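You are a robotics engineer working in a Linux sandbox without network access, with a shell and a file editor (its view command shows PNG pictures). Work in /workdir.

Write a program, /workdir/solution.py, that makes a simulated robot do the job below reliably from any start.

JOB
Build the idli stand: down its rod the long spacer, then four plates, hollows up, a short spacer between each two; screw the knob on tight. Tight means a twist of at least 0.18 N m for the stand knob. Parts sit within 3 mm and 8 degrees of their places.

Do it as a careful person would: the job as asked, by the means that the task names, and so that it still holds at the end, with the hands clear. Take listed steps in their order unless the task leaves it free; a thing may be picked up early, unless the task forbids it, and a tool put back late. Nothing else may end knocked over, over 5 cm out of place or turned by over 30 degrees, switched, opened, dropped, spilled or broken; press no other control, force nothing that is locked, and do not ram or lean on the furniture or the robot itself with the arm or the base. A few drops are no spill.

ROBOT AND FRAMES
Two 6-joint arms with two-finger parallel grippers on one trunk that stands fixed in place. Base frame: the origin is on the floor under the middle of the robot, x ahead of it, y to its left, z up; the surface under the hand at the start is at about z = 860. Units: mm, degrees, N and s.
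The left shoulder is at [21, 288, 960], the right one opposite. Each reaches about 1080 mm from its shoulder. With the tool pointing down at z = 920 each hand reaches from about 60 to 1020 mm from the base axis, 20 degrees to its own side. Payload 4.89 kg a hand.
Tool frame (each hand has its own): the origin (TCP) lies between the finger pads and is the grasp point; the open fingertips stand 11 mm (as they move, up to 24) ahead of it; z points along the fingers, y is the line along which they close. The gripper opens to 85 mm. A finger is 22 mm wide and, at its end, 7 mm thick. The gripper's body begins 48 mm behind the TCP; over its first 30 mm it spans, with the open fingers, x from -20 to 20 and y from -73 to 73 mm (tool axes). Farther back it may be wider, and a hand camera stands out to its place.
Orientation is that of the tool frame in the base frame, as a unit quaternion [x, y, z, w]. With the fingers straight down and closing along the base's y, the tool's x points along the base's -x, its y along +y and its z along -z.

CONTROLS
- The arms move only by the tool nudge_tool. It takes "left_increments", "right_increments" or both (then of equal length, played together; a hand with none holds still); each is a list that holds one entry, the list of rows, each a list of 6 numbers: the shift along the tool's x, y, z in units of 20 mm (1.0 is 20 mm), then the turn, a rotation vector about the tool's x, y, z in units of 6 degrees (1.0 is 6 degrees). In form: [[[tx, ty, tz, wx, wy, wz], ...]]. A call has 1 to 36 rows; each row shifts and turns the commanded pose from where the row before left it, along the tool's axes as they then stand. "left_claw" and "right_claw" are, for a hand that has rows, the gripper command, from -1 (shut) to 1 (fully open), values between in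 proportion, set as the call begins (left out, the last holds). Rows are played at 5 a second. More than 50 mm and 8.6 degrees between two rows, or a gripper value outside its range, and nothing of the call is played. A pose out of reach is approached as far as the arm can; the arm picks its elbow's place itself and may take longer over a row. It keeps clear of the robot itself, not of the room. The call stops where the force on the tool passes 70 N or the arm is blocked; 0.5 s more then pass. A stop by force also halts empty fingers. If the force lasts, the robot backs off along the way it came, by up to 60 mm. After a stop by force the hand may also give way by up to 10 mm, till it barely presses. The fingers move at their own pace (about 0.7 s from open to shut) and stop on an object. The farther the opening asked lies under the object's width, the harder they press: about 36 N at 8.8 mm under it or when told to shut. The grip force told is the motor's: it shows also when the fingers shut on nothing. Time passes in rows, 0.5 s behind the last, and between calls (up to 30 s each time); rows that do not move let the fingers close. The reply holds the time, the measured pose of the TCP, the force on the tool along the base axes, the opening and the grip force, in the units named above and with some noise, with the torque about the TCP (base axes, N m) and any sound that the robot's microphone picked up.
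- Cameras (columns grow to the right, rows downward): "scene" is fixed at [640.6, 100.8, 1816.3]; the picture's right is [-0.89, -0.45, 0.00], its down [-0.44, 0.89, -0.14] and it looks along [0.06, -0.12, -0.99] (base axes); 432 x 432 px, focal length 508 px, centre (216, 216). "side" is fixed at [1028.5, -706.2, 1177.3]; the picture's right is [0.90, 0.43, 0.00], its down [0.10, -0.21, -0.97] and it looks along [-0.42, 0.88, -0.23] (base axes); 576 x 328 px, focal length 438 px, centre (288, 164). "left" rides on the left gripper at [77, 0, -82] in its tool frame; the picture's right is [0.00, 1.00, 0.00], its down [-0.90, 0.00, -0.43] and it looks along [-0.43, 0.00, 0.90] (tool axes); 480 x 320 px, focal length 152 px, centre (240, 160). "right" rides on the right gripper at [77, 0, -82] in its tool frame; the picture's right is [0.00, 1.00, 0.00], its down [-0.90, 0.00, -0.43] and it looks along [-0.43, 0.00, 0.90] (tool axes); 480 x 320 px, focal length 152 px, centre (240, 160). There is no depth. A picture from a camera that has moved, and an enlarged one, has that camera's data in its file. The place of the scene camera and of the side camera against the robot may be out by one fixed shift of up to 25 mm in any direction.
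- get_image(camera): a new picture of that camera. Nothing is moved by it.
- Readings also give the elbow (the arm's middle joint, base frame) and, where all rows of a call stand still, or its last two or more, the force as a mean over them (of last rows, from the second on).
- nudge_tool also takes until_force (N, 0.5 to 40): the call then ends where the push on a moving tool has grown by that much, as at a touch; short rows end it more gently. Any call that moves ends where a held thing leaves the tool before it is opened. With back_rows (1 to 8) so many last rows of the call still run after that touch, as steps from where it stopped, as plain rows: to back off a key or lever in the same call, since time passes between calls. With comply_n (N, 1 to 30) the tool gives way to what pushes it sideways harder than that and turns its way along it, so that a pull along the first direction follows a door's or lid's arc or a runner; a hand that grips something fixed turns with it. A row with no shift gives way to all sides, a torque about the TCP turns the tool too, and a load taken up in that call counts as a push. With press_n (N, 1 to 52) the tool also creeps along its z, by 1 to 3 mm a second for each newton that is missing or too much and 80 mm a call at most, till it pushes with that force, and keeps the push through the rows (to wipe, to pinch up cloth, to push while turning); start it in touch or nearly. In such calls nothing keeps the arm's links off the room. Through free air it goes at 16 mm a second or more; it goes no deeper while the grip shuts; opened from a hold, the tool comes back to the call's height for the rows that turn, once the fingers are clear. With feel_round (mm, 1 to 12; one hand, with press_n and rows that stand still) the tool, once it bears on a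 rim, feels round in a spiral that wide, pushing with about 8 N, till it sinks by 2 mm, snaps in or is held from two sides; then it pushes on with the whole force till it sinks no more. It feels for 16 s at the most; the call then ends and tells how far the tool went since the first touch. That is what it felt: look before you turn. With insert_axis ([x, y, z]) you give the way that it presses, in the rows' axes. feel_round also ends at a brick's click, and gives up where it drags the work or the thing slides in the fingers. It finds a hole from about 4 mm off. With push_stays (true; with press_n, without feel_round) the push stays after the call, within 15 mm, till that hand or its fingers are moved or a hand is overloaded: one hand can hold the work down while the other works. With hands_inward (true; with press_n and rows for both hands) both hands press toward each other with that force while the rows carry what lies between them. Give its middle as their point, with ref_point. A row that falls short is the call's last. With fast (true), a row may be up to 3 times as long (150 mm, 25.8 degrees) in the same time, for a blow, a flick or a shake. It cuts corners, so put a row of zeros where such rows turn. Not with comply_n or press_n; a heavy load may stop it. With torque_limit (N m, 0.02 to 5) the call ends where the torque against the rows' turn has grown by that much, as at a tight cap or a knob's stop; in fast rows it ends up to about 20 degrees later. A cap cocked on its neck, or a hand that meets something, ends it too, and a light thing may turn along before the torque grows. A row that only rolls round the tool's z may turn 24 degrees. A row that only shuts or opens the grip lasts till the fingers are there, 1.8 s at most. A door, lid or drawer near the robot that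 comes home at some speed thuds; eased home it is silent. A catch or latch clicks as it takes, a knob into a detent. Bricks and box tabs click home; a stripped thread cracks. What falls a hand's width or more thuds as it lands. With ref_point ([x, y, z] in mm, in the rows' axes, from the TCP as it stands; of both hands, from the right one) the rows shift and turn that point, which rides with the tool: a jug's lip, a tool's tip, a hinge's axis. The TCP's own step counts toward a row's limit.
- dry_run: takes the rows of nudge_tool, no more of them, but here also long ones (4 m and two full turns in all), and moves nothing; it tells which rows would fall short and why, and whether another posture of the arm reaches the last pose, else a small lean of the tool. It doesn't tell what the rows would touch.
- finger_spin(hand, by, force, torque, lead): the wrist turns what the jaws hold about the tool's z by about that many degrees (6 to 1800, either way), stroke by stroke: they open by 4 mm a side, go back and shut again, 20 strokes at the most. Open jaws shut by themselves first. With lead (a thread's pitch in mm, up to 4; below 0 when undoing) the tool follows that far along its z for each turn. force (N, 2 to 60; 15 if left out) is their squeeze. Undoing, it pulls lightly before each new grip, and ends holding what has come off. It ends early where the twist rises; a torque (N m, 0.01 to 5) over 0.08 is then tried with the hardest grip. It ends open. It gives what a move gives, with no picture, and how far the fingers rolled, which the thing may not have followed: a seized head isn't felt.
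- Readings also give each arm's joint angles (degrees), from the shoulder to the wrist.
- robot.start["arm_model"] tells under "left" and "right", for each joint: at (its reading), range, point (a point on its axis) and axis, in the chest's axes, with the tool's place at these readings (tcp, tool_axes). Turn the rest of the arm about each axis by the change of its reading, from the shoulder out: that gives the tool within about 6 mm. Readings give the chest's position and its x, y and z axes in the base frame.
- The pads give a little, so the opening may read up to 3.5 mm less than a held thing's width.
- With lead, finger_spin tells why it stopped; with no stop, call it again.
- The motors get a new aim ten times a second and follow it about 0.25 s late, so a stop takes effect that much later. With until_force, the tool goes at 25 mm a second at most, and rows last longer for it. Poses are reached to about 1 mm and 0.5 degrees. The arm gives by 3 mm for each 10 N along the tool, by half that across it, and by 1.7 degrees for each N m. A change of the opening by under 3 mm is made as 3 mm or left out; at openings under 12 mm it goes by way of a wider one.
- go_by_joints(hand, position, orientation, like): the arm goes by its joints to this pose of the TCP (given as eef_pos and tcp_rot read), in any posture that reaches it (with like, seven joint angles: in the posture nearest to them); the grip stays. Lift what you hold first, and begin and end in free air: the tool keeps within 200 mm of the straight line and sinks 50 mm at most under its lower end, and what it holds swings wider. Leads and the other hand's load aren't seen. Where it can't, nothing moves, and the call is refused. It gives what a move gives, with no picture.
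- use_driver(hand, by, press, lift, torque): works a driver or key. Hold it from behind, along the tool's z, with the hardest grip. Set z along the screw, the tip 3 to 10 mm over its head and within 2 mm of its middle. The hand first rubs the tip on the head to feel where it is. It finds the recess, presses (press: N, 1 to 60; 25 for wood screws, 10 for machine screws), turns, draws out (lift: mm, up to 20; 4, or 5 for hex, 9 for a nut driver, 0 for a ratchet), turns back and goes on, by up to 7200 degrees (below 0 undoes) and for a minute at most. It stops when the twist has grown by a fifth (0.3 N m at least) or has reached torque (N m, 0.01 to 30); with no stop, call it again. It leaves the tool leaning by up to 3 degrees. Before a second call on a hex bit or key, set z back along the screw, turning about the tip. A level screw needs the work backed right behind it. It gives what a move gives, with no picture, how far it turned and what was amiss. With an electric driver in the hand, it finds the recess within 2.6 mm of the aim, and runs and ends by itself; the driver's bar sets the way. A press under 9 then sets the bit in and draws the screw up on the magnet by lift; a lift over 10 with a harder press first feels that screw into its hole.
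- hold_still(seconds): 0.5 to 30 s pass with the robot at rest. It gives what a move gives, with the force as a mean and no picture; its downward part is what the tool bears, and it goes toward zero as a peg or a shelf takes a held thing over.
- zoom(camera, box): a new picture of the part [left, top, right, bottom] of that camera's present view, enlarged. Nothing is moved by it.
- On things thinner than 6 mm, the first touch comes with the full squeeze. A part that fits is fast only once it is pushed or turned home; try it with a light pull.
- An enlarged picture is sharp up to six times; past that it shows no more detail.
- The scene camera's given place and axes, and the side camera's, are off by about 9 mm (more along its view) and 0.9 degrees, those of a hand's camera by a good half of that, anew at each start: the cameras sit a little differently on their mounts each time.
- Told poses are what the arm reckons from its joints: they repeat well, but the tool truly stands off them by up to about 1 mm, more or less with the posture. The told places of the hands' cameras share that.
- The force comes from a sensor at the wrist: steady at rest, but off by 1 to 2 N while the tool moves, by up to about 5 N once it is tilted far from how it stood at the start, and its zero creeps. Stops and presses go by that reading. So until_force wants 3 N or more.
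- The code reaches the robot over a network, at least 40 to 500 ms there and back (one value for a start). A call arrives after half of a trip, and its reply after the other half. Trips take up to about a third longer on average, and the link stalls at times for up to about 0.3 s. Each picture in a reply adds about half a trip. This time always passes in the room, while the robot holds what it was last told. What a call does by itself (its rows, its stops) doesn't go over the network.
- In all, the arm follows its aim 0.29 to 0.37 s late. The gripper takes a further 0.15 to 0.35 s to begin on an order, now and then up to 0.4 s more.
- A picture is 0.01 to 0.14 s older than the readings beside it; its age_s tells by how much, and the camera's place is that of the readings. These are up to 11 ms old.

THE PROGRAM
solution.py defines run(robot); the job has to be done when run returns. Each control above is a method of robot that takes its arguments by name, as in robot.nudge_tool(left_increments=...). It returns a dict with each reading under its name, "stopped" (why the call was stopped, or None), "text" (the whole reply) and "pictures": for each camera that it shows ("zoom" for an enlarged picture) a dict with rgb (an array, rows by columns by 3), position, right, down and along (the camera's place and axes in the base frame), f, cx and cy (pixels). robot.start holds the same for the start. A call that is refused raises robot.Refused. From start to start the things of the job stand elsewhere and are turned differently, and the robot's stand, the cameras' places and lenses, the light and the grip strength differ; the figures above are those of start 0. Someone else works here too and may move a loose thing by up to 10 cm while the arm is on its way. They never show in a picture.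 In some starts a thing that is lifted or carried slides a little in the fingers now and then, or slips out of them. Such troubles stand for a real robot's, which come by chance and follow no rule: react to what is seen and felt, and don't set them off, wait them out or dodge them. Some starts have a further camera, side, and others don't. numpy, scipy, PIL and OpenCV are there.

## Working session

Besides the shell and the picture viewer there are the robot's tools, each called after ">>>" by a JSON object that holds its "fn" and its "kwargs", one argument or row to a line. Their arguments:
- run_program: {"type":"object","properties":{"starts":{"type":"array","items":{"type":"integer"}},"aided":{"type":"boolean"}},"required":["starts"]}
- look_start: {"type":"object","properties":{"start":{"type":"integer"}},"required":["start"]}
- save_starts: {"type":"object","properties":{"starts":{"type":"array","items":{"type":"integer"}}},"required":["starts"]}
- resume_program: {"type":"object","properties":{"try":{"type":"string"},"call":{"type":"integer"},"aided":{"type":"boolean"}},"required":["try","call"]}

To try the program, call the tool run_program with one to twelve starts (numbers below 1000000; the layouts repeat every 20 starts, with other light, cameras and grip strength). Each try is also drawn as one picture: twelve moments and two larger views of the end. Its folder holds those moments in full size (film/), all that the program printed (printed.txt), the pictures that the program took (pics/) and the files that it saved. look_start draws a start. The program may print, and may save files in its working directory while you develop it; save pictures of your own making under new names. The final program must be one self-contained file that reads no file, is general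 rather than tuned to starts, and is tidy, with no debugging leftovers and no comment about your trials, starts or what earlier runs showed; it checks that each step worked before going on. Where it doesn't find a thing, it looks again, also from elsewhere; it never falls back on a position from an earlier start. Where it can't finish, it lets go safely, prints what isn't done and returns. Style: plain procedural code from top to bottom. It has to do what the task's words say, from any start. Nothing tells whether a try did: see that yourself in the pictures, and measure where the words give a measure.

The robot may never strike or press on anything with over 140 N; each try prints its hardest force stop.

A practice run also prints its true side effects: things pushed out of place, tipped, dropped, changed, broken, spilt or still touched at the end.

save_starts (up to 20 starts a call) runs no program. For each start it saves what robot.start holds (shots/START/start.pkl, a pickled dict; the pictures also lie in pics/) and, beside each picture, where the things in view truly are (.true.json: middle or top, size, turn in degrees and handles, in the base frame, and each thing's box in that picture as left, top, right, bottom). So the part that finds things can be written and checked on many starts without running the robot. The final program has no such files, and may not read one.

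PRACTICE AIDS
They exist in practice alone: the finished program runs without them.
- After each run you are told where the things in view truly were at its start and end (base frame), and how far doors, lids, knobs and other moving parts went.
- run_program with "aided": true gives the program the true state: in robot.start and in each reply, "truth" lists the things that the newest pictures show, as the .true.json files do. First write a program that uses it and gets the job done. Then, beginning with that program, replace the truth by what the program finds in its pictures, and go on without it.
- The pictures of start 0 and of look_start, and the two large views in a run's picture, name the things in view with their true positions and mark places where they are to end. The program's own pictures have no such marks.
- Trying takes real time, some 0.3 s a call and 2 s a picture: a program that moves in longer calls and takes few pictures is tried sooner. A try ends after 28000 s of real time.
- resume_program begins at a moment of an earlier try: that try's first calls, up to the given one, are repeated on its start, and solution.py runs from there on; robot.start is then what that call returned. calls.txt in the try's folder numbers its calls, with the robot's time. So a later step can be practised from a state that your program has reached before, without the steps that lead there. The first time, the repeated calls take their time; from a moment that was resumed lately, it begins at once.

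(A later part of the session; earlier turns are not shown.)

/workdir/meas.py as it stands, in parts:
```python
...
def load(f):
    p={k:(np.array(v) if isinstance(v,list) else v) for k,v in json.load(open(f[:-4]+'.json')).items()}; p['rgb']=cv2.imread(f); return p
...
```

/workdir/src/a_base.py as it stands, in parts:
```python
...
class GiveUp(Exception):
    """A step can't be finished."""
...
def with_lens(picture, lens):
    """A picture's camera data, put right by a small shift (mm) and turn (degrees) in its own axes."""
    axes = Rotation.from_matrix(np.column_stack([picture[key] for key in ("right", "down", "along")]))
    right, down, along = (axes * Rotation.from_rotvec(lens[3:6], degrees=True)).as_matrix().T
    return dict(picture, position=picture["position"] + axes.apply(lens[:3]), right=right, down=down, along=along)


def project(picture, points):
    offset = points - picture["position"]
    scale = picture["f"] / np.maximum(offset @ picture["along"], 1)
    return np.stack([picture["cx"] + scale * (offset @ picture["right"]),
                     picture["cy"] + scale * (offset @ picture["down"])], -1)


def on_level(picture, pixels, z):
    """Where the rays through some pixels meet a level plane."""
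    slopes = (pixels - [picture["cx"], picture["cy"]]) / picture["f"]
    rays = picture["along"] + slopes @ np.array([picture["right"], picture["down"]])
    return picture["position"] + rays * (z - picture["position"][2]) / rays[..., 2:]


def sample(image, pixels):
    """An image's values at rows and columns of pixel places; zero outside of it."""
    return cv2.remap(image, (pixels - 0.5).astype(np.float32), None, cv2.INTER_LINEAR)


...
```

>>> {"fn": "run_program", "kwargs": {
  "starts": [20,23,24,25,34,32,37,38],
  "aided": true
}}

```text
start 20: the program crashed; ended at 0 s after 0 calls; force stops 0; side effects: none; picture: runs/013_start20/film.png
truly, at the start (base frame, mm): long spacer middle [775.0, -40.0, 881.0], turned -90.0 degrees; idli plate middle [750.0, 225.0, 880.0], turned -90.0 degrees; short spacer middle [732.0, -90.0, 875.0], turned -52.0 degrees; idli plate middle [907.0, 229.0, 880.0], turned -177.0 degrees; short spacer middle [723.0, -152.0, 875.0], turned -132.0 degrees; idli plate middle [900.0, 50.0, 880.0], turned -40.0 degrees; short spacer middle [722.0, -26.0, 875.0], turned -104.0 degrees; idli plate middle [900.0, -125.0, 880.0], turned -15.0 degrees; stand knob middle [730.0, -201.0, 882.0], turned 51.0 degrees; coconut half middle [740.0, -390.0, 885.0], turned -90.0 degrees; peanut meal bowl middle [700.0, -490.0, 879.0], turned -90.0 degrees
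truly, at the end (base frame, mm): long spacer middle [775.0, -40.0, 881.0], turned -90.0 degrees; idli plate middle [750.0, 225.0, 880.0], turned -90.0 degrees; short spacer middle [732.0, -90.0, 875.0], turned -52.0 degrees; idli plate middle [907.0, 229.0, 880.0], turned -177.0 degrees; short spacer middle [723.0, -152.0, 875.0], turned -132.0 degrees; idli plate middle [900.0, 50.0, 880.0], turned -40.0 degrees; short spacer middle [722.0, -26.0, 875.0], turned -104.0 degrees; idli plate middle [900.0, -125.0, 880.0], turned -15.0 degrees; stand knob middle [730.0, -201.0, 882.0], turned 51.0 degrees; coconut half middle [740.0, -390.0, 885.0], turned -90.0 degrees; peanut meal bowl middle [700.0, -490.0, 879.0], turned -90.0 degrees
Traceback (most recent call last):
  File "solution.py", line 222, in run
    F=np.array([t['centre'] for t in T if 'foot' in t['name']][0]); B=np.array([F[0]+75,F[1],860.])
               ~~~~~~~~~~~~~~~~~~~~~~~~~~~~~~~~~~~~~~~~~~~~~~~^^^
IndexError: list index out of range

start 23: the program ran to its end; ended at 347 s after 229 calls; force stops 0; side effects: none; picture: runs/013_start23/film.png
truly, at the start (base frame, mm): long spacer middle [725.0, 10.0, 881.0], turned -90.0 degrees; idli plate middle [700.0, 275.0, 880.0], turned -90.0 degrees; short spacer middle [665.0, -50.0, 875.0], turned -90.0 degrees; idli plate middle [850.0, 275.0, 880.0], turned -65.0 degrees; short spacer middle [673.0, -106.0, 875.0], turned -63.0 degrees; idli plate middle [850.0, 100.0, 880.0], turned -40.0 degrees; short spacer middle [665.0, 10.0, 875.0], turned -90.0 degrees; idli plate middle [850.0, -75.0, 880.0], turned -15.0 degrees; stand knob middle [636.0, -211.0, 874.0], turned 166.0 degrees; idli stand foot middle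 [700.0, 100.0, 944.0], turned -90.0 degrees; blue parts board middle [775.0, 100.0, 864.0], turned -90.0 degrees; rolling pin middle [800.0, 435.0, 879.0], turned -90.0 degrees; third top prep drawer middle [490.0, 235.0, 717.0], slid to 0.0 (shut 0.0, open 290.0); coconut half middle [690.0, -340.0, 885.0], turned -90.0 degrees
truly, at the end (base frame, mm): long spacer middle [536.0, -131.0, 867.0], turned -1.0 degrees; idli plate middle [700.0, 275.0, 880.0], turned -90.0 degrees; short spacer middle [658.0, -3.0, 875.0], turned 86.0 degrees; idli plate middle [850.0, 275.0, 880.0], turned -65.0 degrees; short spacer middle [599.0, -35.0, 867.0], turned -165.0 degrees; idli plate middle [850.0, 100.0, 880.0], turned -40.0 degrees; short spacer middle [665.0, 10.0, 875.0], turned -90.0 degrees; idli plate middle [850.0, -74.0, 880.0], turned -15.0 degrees; stand knob middle [858.0, -27.0, 887.0], turned -168.0 degrees; coconut scraper crank middle [910.0, -277.0, 970.0], turned to 0.0 degrees (shut 0.0, open 360.0); coffee mill crank middle [1030.0, -60.0, 974.0], turned to 0.0 degrees (shut 0.0, open 360.0); coconut half middle [690.0, -340.0, 885.0], turned -90.0 degrees; blue parts board middle [775.0, 100.0, 864.0], turned -90.0 degrees; idli stand foot middle [700.0, 100.0, 944.0], turned -90.0 degrees; coffee bowl middle [1130.0, -110.0, 883.0], turned -90.0 degrees; grated coconut bowl middle [1150.0, -230.0, 879.0], turned -90.0 degrees
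truly, parts that move: third top prep drawer slides from 0 (shut) to 290 (open) mm: 0 at the start, 0 to 0 on the way, 0 at the end; lime press lever turns from 0 (shut) to 100 (open) degrees: 100 at the start, 100 to 100 on the way, 100 at the end; coconut scraper crank turns from 0 (shut) to 360 (open) degrees: 0 at the start, 0 to 0 on the way, 0 at the end; coffee mill crank turns from 0 (shut) to 360 (open) degrees: 0 at the start, 0 to 0 on the way, 0 at the end
long spacer [725.  10. 881.] over [545. -20. 860.] None
short spacer [665. -50. 875.] over [645. -70. 860.] None
short spacer [ 673. -106.  875.] over [715. -20. 860.] stopped in row 6 (right hand): the held thing left the tool; the commanded pose is now the measured one
short spacer [665.  10. 875.] over [ 555. -120.  860.] stopped in row 3 (right hand): the held thing left the tool; the commanded pose is now the measured one
stand knob [ 636. -211.  874.] over [845. -70. 860.] None
long spacer [-239. -231.    7.] 90 -1.0 [857.0, 878.0]
short spacer [-117. -103.   15.] 180 86.0 [868.0, 882.0]
short spacer [-176. -135.    7.] 90 -165.0 [857.0, 878.0]
short spacer [-110.  -90.   15.] 0 -90.0 [868.0, 882.0]
stand knob [  83. -127.   27.] 98 -168.0 [865.0, 909.0]

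start 24: the program ran to its end; ended at 328 s after 256 calls; force stops 0; side effects: none; picture: runs/013_start24/film.png
truly, at the start (base frame, mm): long spacer middle [625.0, -90.0, 881.0], turned -90.0 degrees; idli plate middle [600.0, 175.0, 880.0], turned -90.0 degrees; short spacer middle [565.0, -150.0, 875.0], turned -90.0 degrees; idli plate middle [750.0, 175.0, 880.0], turned -65.0 degrees; short spacer middle [583.0, -210.0, 875.0], turned -94.0 degrees; idli plate middle [750.0, 0.0, 880.0], turned -40.0 degrees; short spacer middle [565.0, -90.0, 875.0], turned -90.0 degrees; idli plate middle [750.0, -175.0, 880.0], turned -15.0 degrees; stand knob middle [469.0, -142.0, 874.0], turned 166.0 degrees; coconut scraper crank middle [810.0, -377.0, 970.0], turned to 0.0 degrees (shut 0.0, open 360.0); coconut half middle [590.0, -440.0, 885.0], turned -90.0 degrees; peanut meal bowl middle [550.0, -540.0, 879.0], turned -90.0 degrees; spice box lid middle [650.0, -730.0, 932.0], turned -90.0 degrees; idli stand foot middle [600.0, 0.0, 944.0], turned -90.0 degrees; round spice box middle [650.0, -730.0, 888.0], turned -90.0 degrees; coffee mill crank middle [930.0, -160.0, 974.0], turned to 0.0 degrees (shut 0.0, open 360.0)
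truly, at the end (base frame, mm): long spacer middle [731.0, -127.0, 887.0], turned -172.0 degrees; idli plate middle [600.0, 175.0, 880.0], turned -90.0 degrees; short spacer middle [267.0, -208.0, 867.0], turned 140.0 degrees; idli plate middle [750.0, 175.0, 880.0], turned -65.0 degrees; short spacer middle [612.0, -55.0, 875.0], turned -156.0 degrees; idli plate middle [750.0, 0.0, 880.0], turned -40.0 degrees; short spacer middle [368.0, -221.0, 867.0], turned -161.0 degrees; idli plate middle [750.0, -174.0, 880.0], turned -15.0 degrees; stand knob middle [518.0, -271.0, 876.0], turned 107.0 degrees; coconut half middle [590.0, -440.0, 885.0], turned -90.0 degrees; peanut meal bowl middle [550.0, -540.0, 879.0], turned -90.0 degrees; coconut scraper crank middle [810.0, -377.0, 970.0], turned to 0.0 degrees (shut 0.0, open 360.0); round rolling board middle [635.0, 500.0, 877.0], turned -90.0 degrees; idli stand foot middle [600.0, 0.0, 944.0], turned -90.0 degrees; oil bowl middle [550.0, 675.0, 880.0], turned -90.0 degrees; spice box lid middle [650.0, -730.0, 932.0], turned -90.0 degrees
truly, parts that move: coconut scraper crank turns from 0 (shut) to 360 (open) degrees: 0 at the start, 0 to 0 on the way, 0 at the end; coffee mill crank turns from 0 (shut) to 360 (open) degrees: 0 at the start, 0 to 0 on the way, 0 at the end; lime press lever turns from 0 (shut) to 100 (open) degrees: 100 at the start, 100 to 100 on the way, 100 at the end
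long spacer [625. -90. 881.] over [ 745. -170.  860.] None
short spacer [ 565. -150.  875.] over [ 455. -220.  860.] None
short spacer [ 583. -210.  875.] over [ 615. -120.  860.] None
short spacer [565. -90. 875.] over [ 445. -120.  860.] None
stand knob [ 469. -142.  874.] over [ 545. -170.  860.] stopped in row 4 (right hand): the held thing left the tool; the commanded pose is now the measured one
long spacer [  56. -127.   27.] 90 -172.0 [877.0, 898.0]
short spacer [-408. -208.    7.] 90 140.0 [857.0, 878.0]
short spacer [-63. -55.  15.] 90 -156.0 [865.0, 886.0]
short spacer [-307. -221.    7.] 90 -161.0 [857.0, 878.0]
stand knob [-157. -271.   16.] 150 107.0 [854.0, 899.0]

start 25: the program ran to its end; ended at 434 s after 258 calls; force stops 0; side effects: none; picture: runs/013_start25/film.png
truly, at the start (base frame, mm): long spacer middle [625.0, 110.0, 881.0], turned -90.0 degrees; idli plate middle [600.0, 375.0, 880.0], turned -90.0 degrees; short spacer middle [565.0, 50.0, 875.0], turned -90.0 degrees; idli plate middle [760.0, 410.0, 880.0], turned -7.0 degrees; short spacer middle [582.0, 1.0, 875.0], turned -5.0 degrees; idli plate middle [750.0, 200.0, 880.0], turned -40.0 degrees; short spacer middle [565.0, 110.0, 875.0], turned -90.0 degrees; idli plate middle [768.0, 11.0, 880.0], turned 91.0 degrees; stand knob middle [626.0, -57.0, 882.0], turned 119.0 degrees; coconut half middle [590.0, -240.0, 885.0], turned -90.0 degrees; coconut scraper crank middle [810.0, -177.0, 970.0], turned to 0.0 degrees (shut 0.0, open 360.0); peanut meal bowl middle [550.0, -340.0, 879.0], turned -90.0 degrees; idli stand foot middle [600.0, 200.0, 944.0], turned -90.0 degrees; blue parts board middle [675.0, 200.0, 864.0], turned -90.0 degrees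; rolling pin middle [700.0, 535.0, 879.0], turned -90.0 degrees; coffee mill crank middle [930.0, 40.0, 974.0], turned to 0.0 degrees (shut 0.0, open 360.0)
truly, at the end (base frame, mm): long spacer middle [285.0, 111.0, 867.0], turned -53.0 degrees; idli plate middle [600.0, 375.0, 880.0], turned -90.0 degrees; short spacer middle [693.0, 144.0, 875.0], turned -20.0 degrees; idli plate middle [760.0, 410.0, 880.0], turned -7.0 degrees; short spacer middle [748.0, 57.0, 887.0], turned -38.0 degrees; idli plate middle [750.0, 200.0, 880.0], turned -40.0 degrees; short spacer middle [416.0, 191.0, 867.0], turned -105.0 degrees; idli plate middle [768.0, 11.0, 880.0], turned 91.0 degrees; stand knob middle [436.0, 108.0, 874.0], turned -115.0 degrees; idli stand foot middle [600.0, 200.0, 944.0], turned -90.0 degrees; coconut half middle [590.0, -240.0, 885.0], turned -90.0 degrees; blue parts board middle [675.0, 200.0, 864.0], turned -90.0 degrees; peanut meal bowl middle [550.0, -340.0, 879.0], turned -90.0 degrees; coconut scraper crank middle [810.0, -177.0, 970.0], turned to 0.0 degrees (shut 0.0, open 360.0); rolling pin middle [700.0, 535.0, 879.0], turned -90.0 degrees
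truly, parts that move: coconut scraper crank turns from 0 (shut) to 360 (open) degrees: 0 at the start, 0 to 0 on the way, 0 at the end; coffee mill crank turns from 0 (shut) to 360 (open) degrees: 0 at the start, 0 to 0 on the way, 0 at the end; lime press lever turns from 0 (shut) to 100 (open) degrees: 100 at the start, 100 to 100 on the way, 100 at the end
long spacer [625. 110. 881.] over [455. -20. 860.] stopped in row 7 (right hand): the held thing left the tool; the commanded pose is now the measured one
short spacer [565.  50. 875.] over [615.  80. 860.] None
short spacer [582.   1. 875.] over [745.  30. 860.] None
short spacer [565. 110. 875.] over [445.  80. 860.] None
stand knob [626. -57. 882.] over [545.  30. 860.] None
long spacer [-390.  -89.    7.] 90 -53.0 [857.0, 878.0]
short spacer [ 18. -56.  15.] 90 -20.0 [865.0, 886.0]
short spacer [  73. -143.   27.] 0 -38.0 [880.0, 894.0]
short spacer [-259.   -9.    7.] 90 -105.0 [857.0, 878.0]
stand knob [-239.  -92.   14.] 180 -115.0 [860.0, 888.0]

start 34: the program ran to its end; ended at 339 s after 235 calls; force stops 0; side effects: none; picture: runs/013_start34/film.png
truly, at the start (base frame, mm): long spacer middle [721.0, 71.0, 881.0], turned -171.0 degrees; idli plate middle [700.0, 325.0, 880.0], turned -90.0 degrees; short spacer middle [665.0, 0.0, 875.0], turned -90.0 degrees; idli plate middle [860.0, 356.0, 880.0], turned 10.0 degrees; short spacer middle [665.0, -60.0, 875.0], turned -90.0 degrees; idli plate middle [850.0, 150.0, 880.0], turned -40.0 degrees; short spacer middle [665.0, 60.0, 875.0], turned -90.0 degrees; idli plate middle [850.0, -25.0, 880.0], turned -15.0 degrees; stand knob middle [635.0, -131.0, 874.0], turned -177.0 degrees; coconut half middle [690.0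, -290.0, 885.0], turned -90.0 degrees; idli stand foot middle [700.0, 150.0, 944.0], turned -90.0 degrees; peanut meal bowl middle [650.0, -390.0, 879.0], turned -90.0 degrees; coconut scraper crank middle [910.0, -227.0, 970.0], turned to 0.0 degrees (shut 0.0, open 360.0); blue parts board middle [775.0, 150.0, 864.0], turned -90.0 degrees
truly, at the end (base frame, mm): long spacer middle [722.0, 71.0, 881.0], turned -157.0 degrees; idli plate middle [700.0, 325.0, 880.0], turned -90.0 degrees; short spacer middle [833.0, 32.0, 890.0], turned 125.0 degrees; idli plate middle [860.0, 356.0, 880.0], turned 10.0 degrees; short spacer middle [651.0, 25.0, 875.0], turned 17.0 degrees; idli plate middle [850.0, 150.0, 880.0], turned -40.0 degrees; short spacer middle [576.0, 2.0, 867.0], turned 71.0 degrees; idli plate middle [850.0, -26.0, 880.0], turned -15.0 degrees; stand knob middle [635.0, -131.0, 874.0], turned -177.0 degrees; coconut half middle [690.0, -290.0, 885.0], turned -90.0 degrees; peanut meal bowl middle [650.0, -390.0, 879.0], turned -90.0 degrees; coconut scraper crank middle [910.0, -227.0, 970.0], turned to 0.0 degrees (shut 0.0, open 360.0); fourth top prep drawer middle [490.0, -185.0, 717.0], slid to 0.0 (shut 0.0, open 290.0); spice box lid middle [750.0, -580.0, 932.0], turned -90.0 degrees; idli stand foot middle [700.0, 150.0, 944.0], turned -90.0 degrees; round spice box middle [750.0, -580.0, 888.0], turned -90.0 degrees
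truly, parts that move: coconut scraper crank turns from 0 (shut) to 360 (open) degrees: 0 at the start, 0 to 0 on the way, 0 at the end; lime press lever turns from 0 (shut) to 100 (open) degrees: 100 at the start, 100 to 100 on the way, 100 at the end; coffee mill crank turns from 0 (shut) to 360 (open) degrees: 0 at the start, 0 to 0 on the way, 0 at the end; fourth top prep drawer slides from 0 (shut) to 290 (open) mm: 0 at the start, 0 to 0 on the way, 0 at the end
long spacer [721.  71. 881.] over [715.  30. 860.] stopped in row 4 (right hand): the held thing left the tool; the commanded pose is now the measured one
short spacer [665.   0. 875.] over [845. -20. 860.] None
short spacer [665. -60. 875.] over [645. -20. 860.] None
short spacer [665.  60. 875.] over [555. -70. 860.] None
long spacer [-53. -79.  21.] 0 -157.0 [868.0, 894.0]
short spacer [  58. -118.   30.] 153 125.0 [879.0, 901.0]
short spacer [-124. -125.   15.] 180 17.0 [868.0, 882.0]
short spacer [-199. -148.    7.] 90 71.0 [857.0, 878.0]
stand knob [-140. -281.   14.] 67 -177.0 [853.0, 894.0]

start 32: the program ran to its end; ended at 294 s after 242 calls; force stops 0; side effects: none; picture: runs/013_start32/film.png
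truly, at the start (base frame, mm): long spacer middle [675.0, -90.0, 881.0], turned -90.0 degrees; idli plate middle [650.0, 175.0, 880.0], turned -90.0 degrees; short spacer middle [615.0, -150.0, 875.0], turned -90.0 degrees; idli plate middle [800.0, 175.0, 880.0], turned -65.0 degrees; short spacer middle [615.0, -210.0, 875.0], turned -90.0 degrees; idli plate middle [800.0, 0.0, 880.0], turned -40.0 degrees; short spacer middle [615.0, -90.0, 875.0], turned -90.0 degrees; idli plate middle [800.0, -175.0, 880.0], turned -15.0 degrees; stand knob middle [581.0, -310.0, 874.0], turned 57.0 degrees; coconut half middle [640.0, -440.0, 885.0], turned -90.0 degrees; peanut meal bowl middle [600.0, -540.0, 879.0], turned -90.0 degrees; coconut scraper crank middle [860.0, -377.0, 970.0], turned to 0.0 degrees (shut 0.0, open 360.0); idli stand foot middle [650.0, 0.0, 944.0], turned -90.0 degrees
truly, at the end (base frame, mm): long spacer middle [637.0, -232.0, 875.0], turned -175.0 degrees; idli plate middle [650.0, 175.0, 880.0], turned -90.0 degrees; short spacer middle [564.0, -69.0, 867.0], turned 164.0 degrees; idli plate middle [800.0, 175.0, 880.0], turned -65.0 degrees; short spacer middle [615.0, -210.0, 875.0], turned -90.0 degrees; idli plate middle [800.0, 0.0, 880.0], turned -40.0 degrees; short spacer middle [601.0, -168.0, 875.0], turned -166.0 degrees; idli plate middle [800.0, -175.0, 880.0], turned -15.0 degrees; stand knob middle [814.0, -143.0, 888.0], turned 166.0 degrees; coconut scraper crank middle [860.0, -377.0, 970.0], turned to 0.0 degrees (shut 0.0, open 360.0); coffee mill crank middle [980.0, -160.0, 974.0], turned to 0.0 degrees (shut 0.0, open 360.0); blue parts board middle [725.0, 0.0, 864.0], turned -90.0 degrees; coconut half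 middle [640.0, -440.0, 885.0], turned -90.0 degrees; idli stand foot middle [650.0, 0.0, 944.0], turned -90.0 degrees; coffee bowl middle [1080.0, -210.0, 883.0], turned -90.0 degrees; grated coconut bowl middle [1100.0, -330.0, 879.0], turned -90.0 degrees
truly, parts that move: coconut scraper crank turns from 0 (shut) to 360 (open) degrees: 0 at the start, 0 to 0 on the way, 0 at the end; lime press lever turns from 0 (shut) to 100 (open) degrees: 100 at the start, 100 to 100 on the way, 100 at the end; third top prep drawer slides from 0 (shut) to 290 (open) mm: 0 at the start, 0 to 0 on the way, 0 at the end; coffee mill crank turns from 0 (shut) to 360 (open) degrees: 0 at the start, 0 to 0 on the way, 0 at the end
long spacer [675. -90. 881.] over [ 665. -120.  860.] None
short spacer [ 615. -150.  875.] over [ 495. -120.  860.] None
short spacer [ 615. -210.  875.] over [ 505. -220.  860.] stopped in row 3 (right hand): the held thing left the tool; the commanded pose is now the measured one
short spacer [615. -90. 875.] over [ 595. -170.  860.] None
stand knob [ 581. -310.  874.] over [ 795. -170.  860.] None
long spacer [ -88. -232.   15.] 90 -175.0 [865.0, 886.0]
short spacer [-161.  -69.    7.] 90 164.0 [857.0, 878.0]
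short spacer [-110. -210.   15.] 0 -90.0 [868.0, 882.0]
short spacer [-124. -168.   15.] 90 -166.0 [865.0, 886.0]
stand knob [  89. -143.   28.] 162 166.0 [868.0, 908.0]

start 37: the program ran to its end; ended at 357 s after 248 calls; force stops 0; side effects: none; picture: runs/013_start37/film.png
truly, at the start (base frame, mm): long spacer middle [676.0, -5.0, 881.0], turned 144.0 degrees; idli plate middle [650.0, 275.0, 880.0], turned -90.0 degrees; short spacer middle [623.0, -58.0, 875.0], turned 5.0 degrees; idli plate middle [803.0, 331.0, 880.0], turned -93.0 degrees; short spacer middle [615.0, -110.0, 875.0], turned -90.0 degrees; idli plate middle [800.0, 100.0, 880.0], turned -40.0 degrees; short spacer middle [615.0, 10.0, 875.0], turned -90.0 degrees; idli plate middle [800.0, -75.0, 880.0], turned -15.0 degrees; stand knob middle [682.0, -215.0, 874.0], turned -60.0 degrees; idli stand foot middle [650.0, 100.0, 944.0], turned -90.0 degrees; coconut half middle [640.0, -340.0, 885.0], turned -90.0 degrees; blue parts board middle [725.0, 100.0, 864.0], turned -90.0 degrees; peanut meal bowl middle [600.0, -440.0, 879.0], turned -90.0 degrees; coconut scraper crank middle [860.0, -277.0, 970.0], turned to 0.0 degrees (shut 0.0, open 360.0); rolling pin middle [750.0, 435.0, 879.0], turned -90.0 degrees
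truly, at the end (base frame, mm): long spacer middle [507.0, 64.0, 873.0], turned -158.0 degrees; idli plate middle [650.0, 275.0, 880.0], turned -90.0 degrees; short spacer middle [603.0, -17.0, 875.0], turned -42.0 degrees; idli plate middle [803.0, 331.0, 880.0], turned -93.0 degrees; short spacer middle [511.0, -32.0, 867.0], turned -19.0 degrees; idli plate middle [800.0, 100.0, 880.0], turned -40.0 degrees; short spacer middle [811.0, -30.0, 879.0], turned 129.0 degrees; idli plate middle [800.0, -76.0, 880.0], turned -15.0 degrees; stand knob middle [649.0, 9.0, 882.0], turned -46.0 degrees; idli stand foot middle [650.0, 100.0, 944.0], turned -90.0 degrees; blue parts board middle [725.0, 100.0, 864.0], turned -90.0 degrees; coconut scraper crank middle [860.0, -277.0, 970.0], turned to 0.0 degrees (shut 0.0, open 360.0); coconut half middle [640.0, -340.0, 885.0], turned -90.0 degrees; coffee mill crank middle [980.0, -60.0, 974.0], turned to 0.0 degrees (shut 0.0, open 360.0); peanut meal bowl middle [600.0, -440.0, 879.0], turned -90.0 degrees
truly, parts that move: coconut scraper crank turns from 0 (shut) to 360 (open) degrees: 0 at the start, 0 to 0 on the way, 0 at the end; lime press lever turns from 0 (shut) to 100 (open) degrees: 100 at the start, 100 to 100 on the way, 100 at the end; coffee mill crank turns from 0 (shut) to 360 (open) degrees: 0 at the start, 0 to 0 on the way, 0 at the end
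long spacer [676.  -5. 881.] over [495. -20. 860.] None
short spacer [623. -58. 875.] over [595. -70. 860.] None
short spacer [ 615. -110.  875.] over [ 505. -120.  860.] None
short spacer [615.  10. 875.] over [795. -70. 860.] None
stand knob [ 682. -215.  874.] over [665. -20. 860.] None
long spacer [-218.  -36.   13.] 0 -158.0 [860.0, 886.0]
short spacer [-122. -117.   15.] 180 -42.0 [868.0, 882.0]
short spacer [-214. -132.    7.] 90 -19.0 [857.0, 878.0]
short spacer [  86. -130.   19.] 90 129.0 [869.0, 890.0]
stand knob [-76. -91.  22.] 180 -46.0 [868.0, 896.0]

start 38: the program crashed; ended at 159 s after 113 calls; force stops 0; side effects: none; picture: runs/013_start38/film.png
truly, at the start (base frame, mm): long spacer middle [775.0, 110.0, 881.0], turned -90.0 degrees; idli plate middle [750.0, 375.0, 880.0], turned -90.0 degrees; short spacer middle [724.0, 37.0, 875.0], turned -46.0 degrees; idli plate middle [900.0, 375.0, 880.0], turned -65.0 degrees; short spacer middle [715.0, -10.0, 875.0], turned -90.0 degrees; idli plate middle [900.0, 200.0, 880.0], turned -40.0 degrees; short spacer middle [725.0, 98.0, 875.0], turned -87.0 degrees; idli plate middle [900.0, 25.0, 880.0], turned -15.0 degrees; stand knob middle [767.0, -36.0, 882.0], turned 37.0 degrees; idli stand foot middle [750.0, 200.0, 944.0], turned -90.0 degrees; coconut half middle [740.0, -240.0, 885.0], turned -90.0 degrees
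truly, at the end (base frame, mm): 
truly, parts that move: lime press lever turns from 0 (shut) to 100 (open) degrees: 100 at the start, 100 to 100 on the way, 100 at the end; coconut scraper crank turns from 0 (shut) to 360 (open) degrees: 0 at the start, 0 to 0 on the way, 0 at the end; coffee mill crank turns from 0 (shut) to 360 (open) degrees: 0 at the start, 0 to 0 on the way, 0 at the end
long spacer [775. 110. 881.] over [695.  30. 860.] None
short spacer [724.  37. 875.] over [595.  80. 860.] None
Traceback (most recent call last):
  File "solution.py", line 251, in run
    t=min([q for q in truth_all(robot) if q['name']==t['name']],key=lambda q:np.linalg.norm(np.array(q['centre'])-t['centre']))
ValueError: min() iterable argument is empty
```

```bash
cd /workdir && cat > t.py <<'E'
import pickle,cv2,numpy as np,glob
rows=[]
for f in sorted(glob.glob('runs/013_*/survey.pkl')):
    D=pickle.load(open(f,'rb'))
    for ph in 'ab':
        for t,V in D[ph]['close']:
            if 'knob' in t['name']:
                r=np.hstack([v['rgb'][60:260,140:340] for v in V]).copy()
                cv2.putText(r,f"{f[9:16]} {ph} T{t['tilt']} z{t['centre'][2]}",(3,14),0,0.5,(255,255,0),1); rows.append(r)
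if len(rows)%2: rows.append(rows[0]*0)
cv2.imwrite('v/m.png',np.vstack([np.hstack(rows[i:i+2]) for i in range(0,len(rows),2)])[...,::-1])
rows=[]
for f in sorted(glob.glob('runs/013_*/survey.pkl')):
    D=pickle.load(open(f,'rb'))
    for t,V in D['b']['close']:
            if 'knob' not in t['name'] and len(rows)<20:
                r=np.hstack([cv2.resize(v['rgb'][100:220,180:300],(160,160),interpolation=cv2.INTER_CUBIC) for v in V]).copy()
                cv2.putText(r,f"{f[9:16]} {t['name'][:5]} T{t['tilt']} z{t['centre'][2]}",(3,14),0,0.5,(255,255,0),1); rows.append(r)
if len(rows)%2: rows.append(rows[0]*0)
cv2.imwrite('v/m2.png',np.vstack([np.hstack(rows[i:i+2]) for i in range(0,len(rows),2)])[...,::-1])
E
python3 t.py
```

```text
(no output)
```

View /workdir/v/m.png

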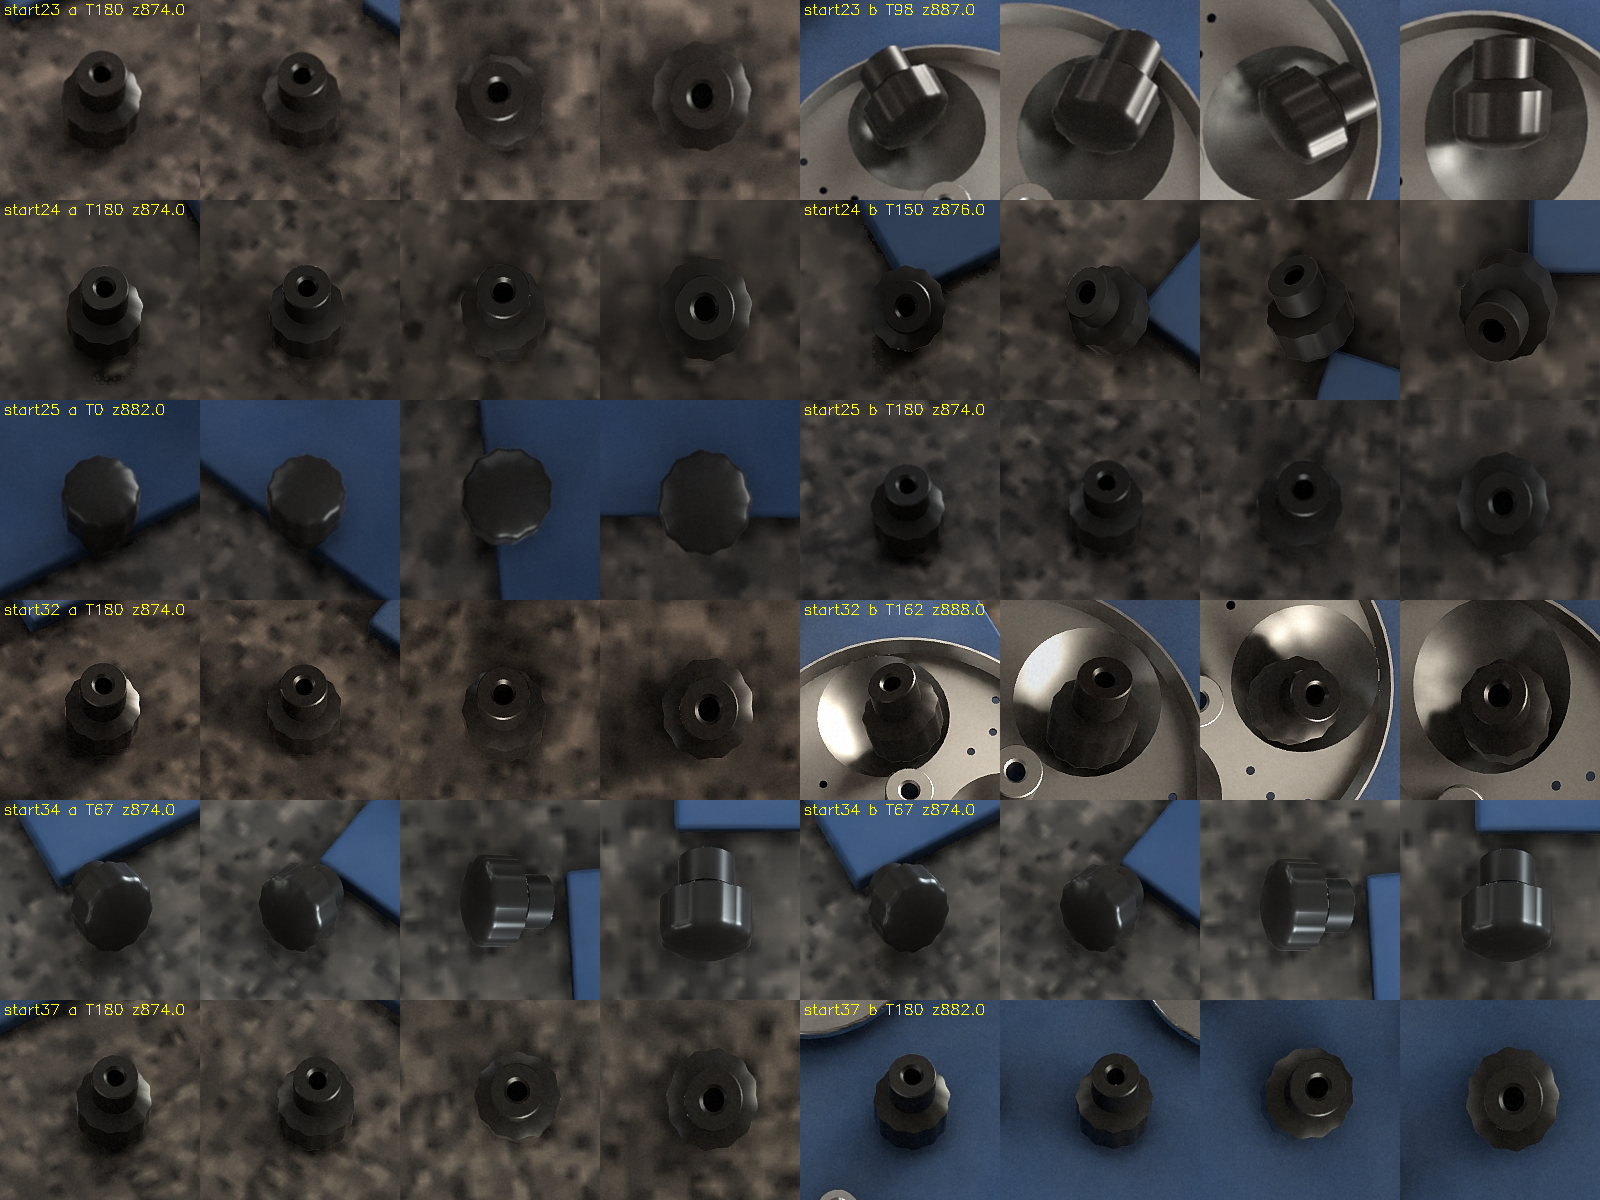

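View /workdir/v/m2.png

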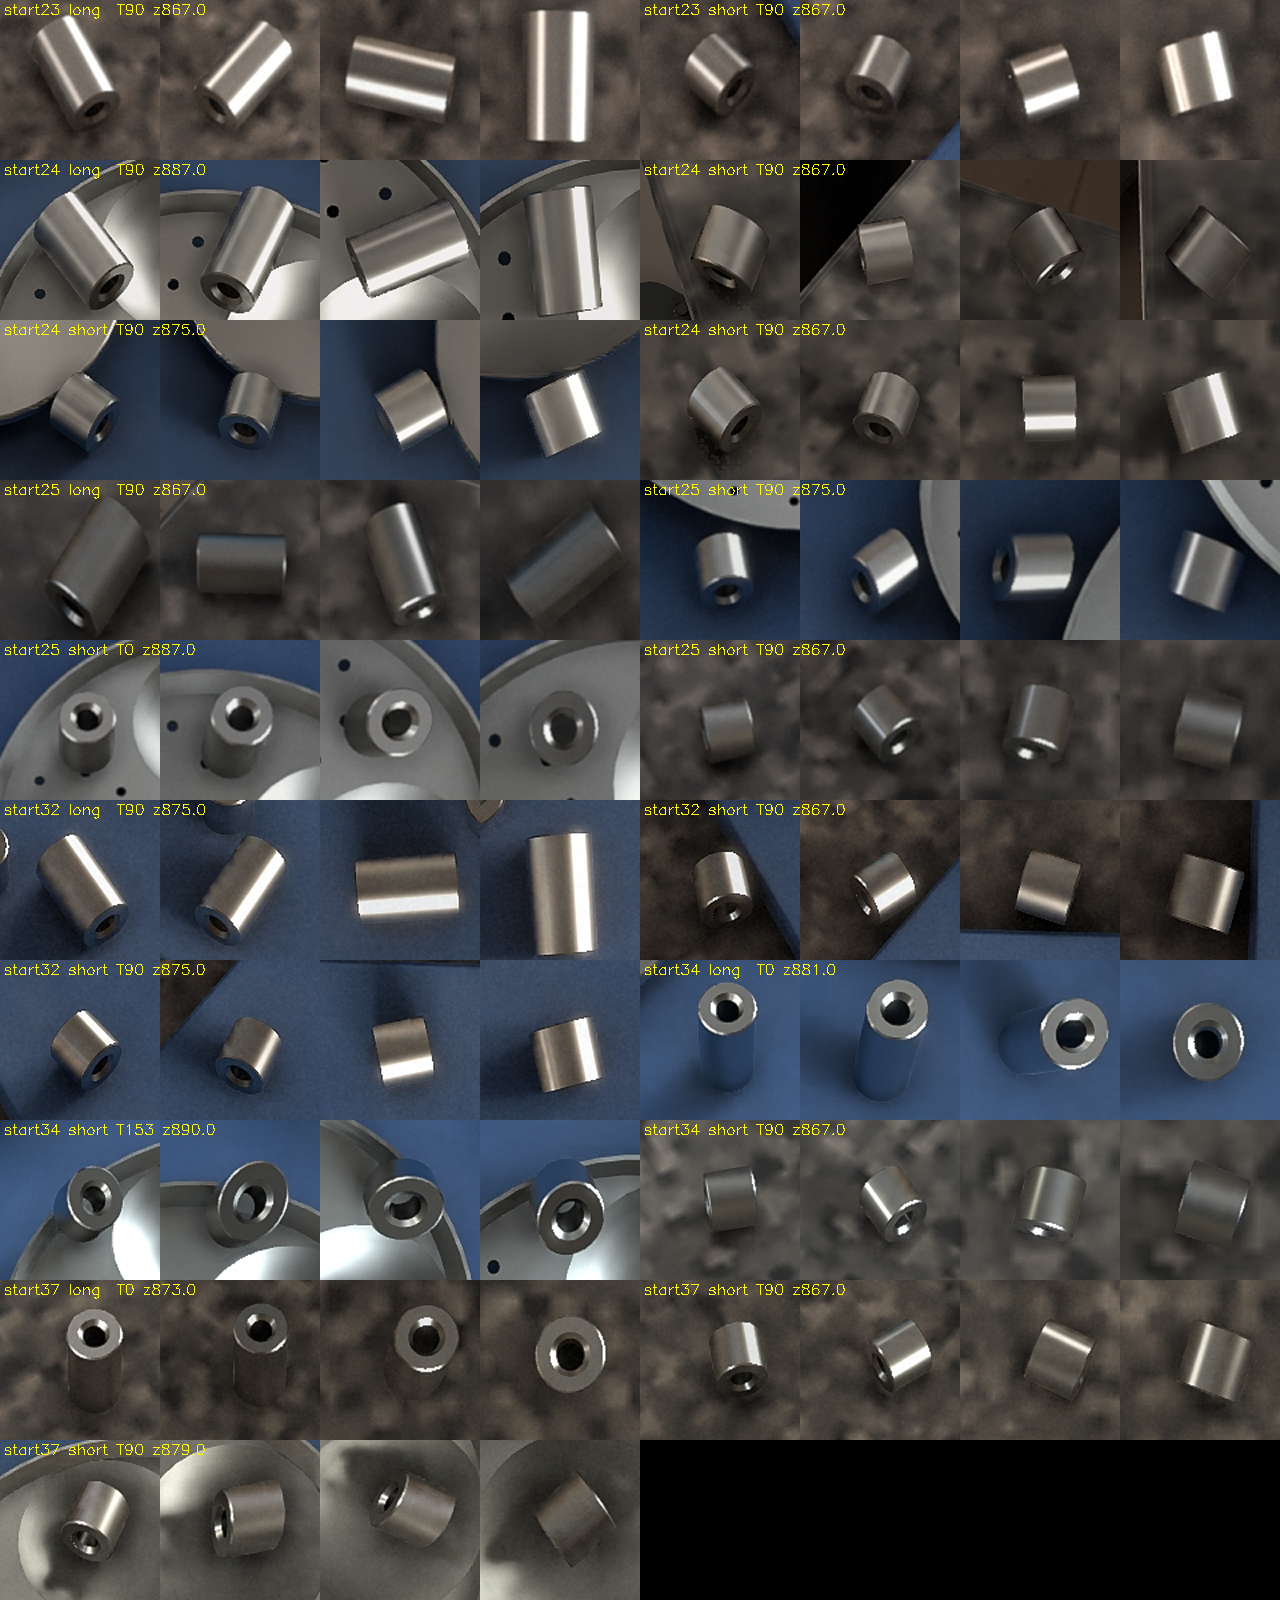

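```bash
cd /workdir && cat > src/b_map.py <<'E'
# ---------------------------------------------------------------- the counter

def blur(image, sigma):
    return cv2.GaussianBlur(image, (0, 0), sigma)


def log_colours(picture):
    return np.log(picture["rgb"].astype(np.float32) + 8)


def blueness(picture):
    """Close to 1 where a picture shows the blue board, else close to 0."""
    colours = blur(log_colours(picture), 0.6)
    return np.clip((colours[..., 2] - colours[..., 0] - 0.25) / 0.2, 0, 1)


def level_grid(job, step, z):
    x, y = np.meshgrid(np.arange(-560, 280, step), np.arange(-540, 540, step))
    return np.stack([job.middle[0] + x, job.middle[1] + y, np.full(x.shape, z)], -1)


def grain(picture, grid):
    """The fine pattern that a picture shows on a level grid; zero on the board and out of view."""
    pixels = project(picture, grid)
    step = grid[0, 1, 0] - grid[0, 0, 0]
    seen = (sample(1 - blueness(picture), pixels) > 0.9) & ((pixels[..., 1] - picture["cy"]) / picture["f"] < 0.75)
    grey = sample(log_colours(picture).mean(2), pixels) * seen
    fine, coarse = (blur(grey, mm / step) / (blur(np.float32(seen), mm / step) + 1e-6) for mm in (1.3, 5))
    return (fine - coarse) * seen


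def tie_points(job, pictures, reach):
    """Pixels of the same speckles of the counter in each two pictures."""
    grid = level_grid(job, 1.5, job.counter)
    grains = [grain(picture, grid) for picture in pictures]
    half, wide = 11, 11 + reach
    ties = []
    for i, j in zip(*np.triu_indices(len(pictures), 1)):
        pairs = []
        for row in range(wide, grid.shape[0] - wide, 20):
            for column in range(wide, grid.shape[1] - wide, 20):
                patch = grains[i][row - half:row + half + 1, column - half:column + half + 1]
                field = grains[j][row - wide:row + wide + 1, column - wide:column + wide + 1]
                if not (patch.all() and field.all()):
                    continue
                fit = cv2.matchTemplate(field, patch, cv2.TM_CCOEFF_NORMED)
                v, u = np.unravel_index(fit.argmax(), fit.shape)
                if fit[v, u] > 0.8 and 0 < min(u, v) and max(u, v) < 2 * reach:
                    shift = [at - reach + (c - a) / (4 * b - 2 * a - 2 * c + 1e-9)
                             for at, (a, b, c) in ((u, fit[v, u - 1:u + 2]), (v, fit[v - 1:v + 2, u]))]
                    pairs.append([grid[row, column], grid[row, column] + 1.5 * np.r_[shift, 0]])
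        if len(pairs) > 4:
            here, there = np.swapaxes(pairs, 0, 1)
            ties.append((i, j, project(pictures[i], here), project(pictures[j], there)))
    return ties


def calibrate(job, arm, pictures):
    """Finds how a hand's camera sits on its mount, and the counter's height, from the counter's speckles."""
    def misfit(guess):
        placed = [with_lens(picture, guess) for picture in pictures]
        return np.concatenate([(on_level(placed[i], here, guess[6]) - on_level(placed[j], there, guess[6])).ravel()
                               for i, j, here, there in ties])

    guess = np.r_[np.zeros(6), job.counter]
    for reach, loss in ((12, "soft_l1"), (3, "cauchy")):
        ties = tie_points(job, [with_lens(picture, guess) for picture in pictures], reach)
        if len(ties) < 3:
            raise GiveUp(f"the {arm.name} camera could not be calibrated")
        result = least_squares(misfit, guess, loss=loss, f_scale=0.3)
        guess = result.x
    arm.lens, arm.counter = guess[:6], guess[6]
    arm.info = (len(result.fun) // 3, len(ties), np.median(np.abs(result.fun.reshape(-1, 3)[:, :2])))
E
cat > t.py <<'E'
import pickle,glob,time
exec(open('src/a_base.py').read()); exec(open('src/b_map.py').read())
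np.set_printoptions(precision=2,suppress=True,linewidth=200)
for f in sorted(glob.glob('runs/013_*/survey.pkl')):
    D=pickle.load(open(f,'rb')); job=SimpleNamespace(middle=D['B'],counter=860.)
    for h in('left','right'):
        for ph in 'ab':
          for k in (0,1):
            arm=SimpleNamespace(name=h); t=time.time()
            calibrate(job,arm,[v[k] for v in D[ph]['views'][h]])
            print(f[9:16],h,ph,'zoom' if k else 'full',arm.lens,round(arm.counter,2),arm.info,round(time.time()-t,1))
    if '25' in f: break
E
python3 t.py
```

```text
start23 left a full [-2.82 -0.24  4.33 -0.34 -0.32  0.22] 859.07 (1238, 10, np.float64(0.1908501097257158)) 0.7
start23 left a zoom [-2.04  0.41  4.17 -0.26 -0.42  0.15] 858.94 (175, 10, np.float64(0.1304250325165981)) 0.3
start23 left b full [-2.84 -0.27  4.02 -0.35 -0.3   0.23] 859.53 (1237, 10, np.float64(0.14968620064252036)) 0.7
start23 left b zoom [-3.51 -0.7   4.29 -0.39 -0.19  0.28] 859.28 (171, 10, np.float64(0.08509958038280274)) 0.3
start23 right a full [ 1.08 -2.45  9.3   0.08 -0.07  0.23] 859.83 (1318, 10, np.float64(0.10237612069199997)) 0.7
start23 right a zoom [ 0.72 -2.21  8.98  0.1  -0.01  0.27] 859.93 (129, 9, np.float64(0.06028070477111669)) 0.3
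start23 right b full [ 0.76 -2.6   9.01  0.09 -0.05  0.31] 860.29 (1312, 10, np.float64(0.1649239342115294)) 0.7
start23 right b zoom [-0.14 -2.38  8.5   0.08  0.07  0.4 ] 860.46 (131, 9, np.float64(0.0984536867380541)) 0.3
start24 left a full [-4.87 -3.5  -5.56 -0.42  0.31 -0.  ] 859.33 (1271, 10, np.float64(0.12690497484013008)) 0.7
start24 left a zoom [-4.54 -3.39 -5.62 -0.39  0.28 -0.04] 859.44 (195, 9, np.float64(0.07931651777305149)) 0.3
start24 left b full [-4.46 -3.39 -6.11 -0.43  0.29  0.  ] 859.82 (1278, 10, np.float64(0.12923324685195325)) 0.7
start24 left b zoom [-4.21 -3.21 -6.18 -0.39  0.27 -0.03] 859.91 (196, 9, np.float64(0.07843178356353064)) 0.3
start24 right a full [ 0.68 -1.22 -1.4   0.07 -0.12 -0.51] 860.13 (1339, 10, np.float64(0.11947307947889385)) 0.7
start24 right a zoom [ 0.85 -1.61 -1.09  0.05 -0.14 -0.53] 860.03 (152, 9, np.float64(0.05413156136812347)) 0.3
start24 right b full [ 0.78 -0.89 -1.77  0.09 -0.13 -0.45] 860.27 (1327, 10, np.float64(0.07660811568806025)) 0.7
start24 right b zoom [ 0.7  -0.67 -1.83  0.12 -0.13 -0.44] 860.1 (167, 9, np.float64(0.028855712300014602)) 0.3
start25 left a full [-0.31 -3.28 -3.11 -0.24 -0.08 -0.62] 859.93 (1334, 10, np.float64(0.1003228776230003)) 0.7
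start25 left a zoom [-0.03 -3.27 -3.3  -0.25 -0.11 -0.65] 859.85 (181, 9, np.float64(0.044654624508268626)) 0.3
start25 left b full [-0.44 -3.12 -3.68 -0.23 -0.05 -0.67] 860.26 (1312, 10, np.float64(0.15235666357318678)) 0.7
start25 left b zoom [ 0.05 -2.02 -3.9  -0.09 -0.08 -0.74] 860.37 (180, 9, np.float64(0.08321276128137356)) 0.3
start25 right a full [ 0.22  4.19 -5.74  0.24 -0.04 -0.29] 859.9 (1306, 10, np.float64(0.18005906596538068)) 0.7
start25 right a zoom [-0.04  4.28 -5.69  0.28 -0.04 -0.23] 860.07 (175, 9, np.float64(0.06921098145689086)) 0.3
start25 right b full [ 0.18  3.88 -5.76  0.23 -0.08 -0.19] 859.64 (1267, 10, np.float64(0.11303792445994532)) 0.7
start25 right b zoom [ 0.24  3.53 -5.78  0.18 -0.08 -0.18] 859.58 (169, 9, np.float64(0.0612999676375523)) 0.3
```

```bash
cd /workdir && cat > prep.py <<'E'
import pickle,glob,time,sys,os
exec(open('src/a_base.py').read()); exec(open('src/b_map.py').read())
for f in sorted(glob.glob(sys.argv[1])):
    D=pickle.load(open(f,'rb')); job=SimpleNamespace(middle=D['B'],counter=860.)
    lens={};cs=[]
    for h in('left','right'):
        arm=SimpleNamespace(name=h); calibrate(job,arm,[v[0] for v in D['a']['views'][h]]); lens[h]=arm.lens; cs.append(arm.counter)
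    for ph in 'ab':
        for h in lens: D[ph]['views'][h]=[tuple(with_lens(p,lens[h]) for p in v) for v in D[ph]['views'][h]]
        D[ph]['close']=[(t,[with_lens(p,lens['right']) for p in V]) for t,V in D[ph]['close']]
    D['rod']=(D['rod'][0],[with_lens(p,lens['right']) for p in D['rod'][1]]); D['counter']=np.mean(cs)
    os.makedirs('data',exist_ok=True); pickle.dump(D,open('data/'+f.split('start')[1].split('/')[0]+'.pkl','wb'))
E
python3 prep.py 'runs/013_*/survey.pkl'; cat > t.py <<'E'
import pickle,glob,time
exec(open('src/a_base.py').read()); exec(open('src/b_map.py').read())
def bare_masks(job,pictures):
    grid=level_grid(job,2.0,job.counter)
    grains=[grain(p,grid) for p in pictures]
    power=[blur(g*g,2.2) for g in grains]
    like=np.zeros((len(grains),len(grains))+grid.shape[:2],np.float32)
    for i,j in zip(*np.triu_indices(len(pictures),1)):
        like[i,j]=like[j,i]=2*blur(grains[i]*grains[j],2.2)/(power[i]+power[j]+2e-4)
    return grid,np.sort(like,1),grains
ims=[]
for n in (24,25,32):
    D=pickle.load(open(f'data/{n}.pkl','rb')); job=SimpleNamespace(middle=D['B'],counter=D['counter'])
    P=[v[0] for h in('left','right') for v in D['b']['views'][h]]
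    t=time.time(); grid,like,G=bare_masks(job,P); print(time.time()-t)
    rgb=sample(P[7]['rgb'],project(P[7],grid))
    a=np.clip(like[7,-1],0,1); b=np.clip(like[:,-1].max(0),0,1); c=np.clip(np.sort(like[:,-2],0)[-1],0,1)
    row=[rgb]+[cv2.cvtColor((x*255).astype(np.uint8),cv2.COLOR_GRAY2RGB) for x in (a,b,c)]
    for t in D['b']['truth']:
        if 'spacer' in t['name'] or 'knob' in t['name']:
            for r in row: cv2.circle(r,tuple(((np.array(t['centre'])-grid[0,0])[:2]/2).astype(int).tolist()),14,(255,0,0),1)
    ims.append(np.hstack(row))
cv2.imwrite('v/m.png',np.vstack(ims)[...,::-1])
E
python3 t.py
```

```text
0.3413541316986084
0.31488656997680664
0.24414491653442383
```

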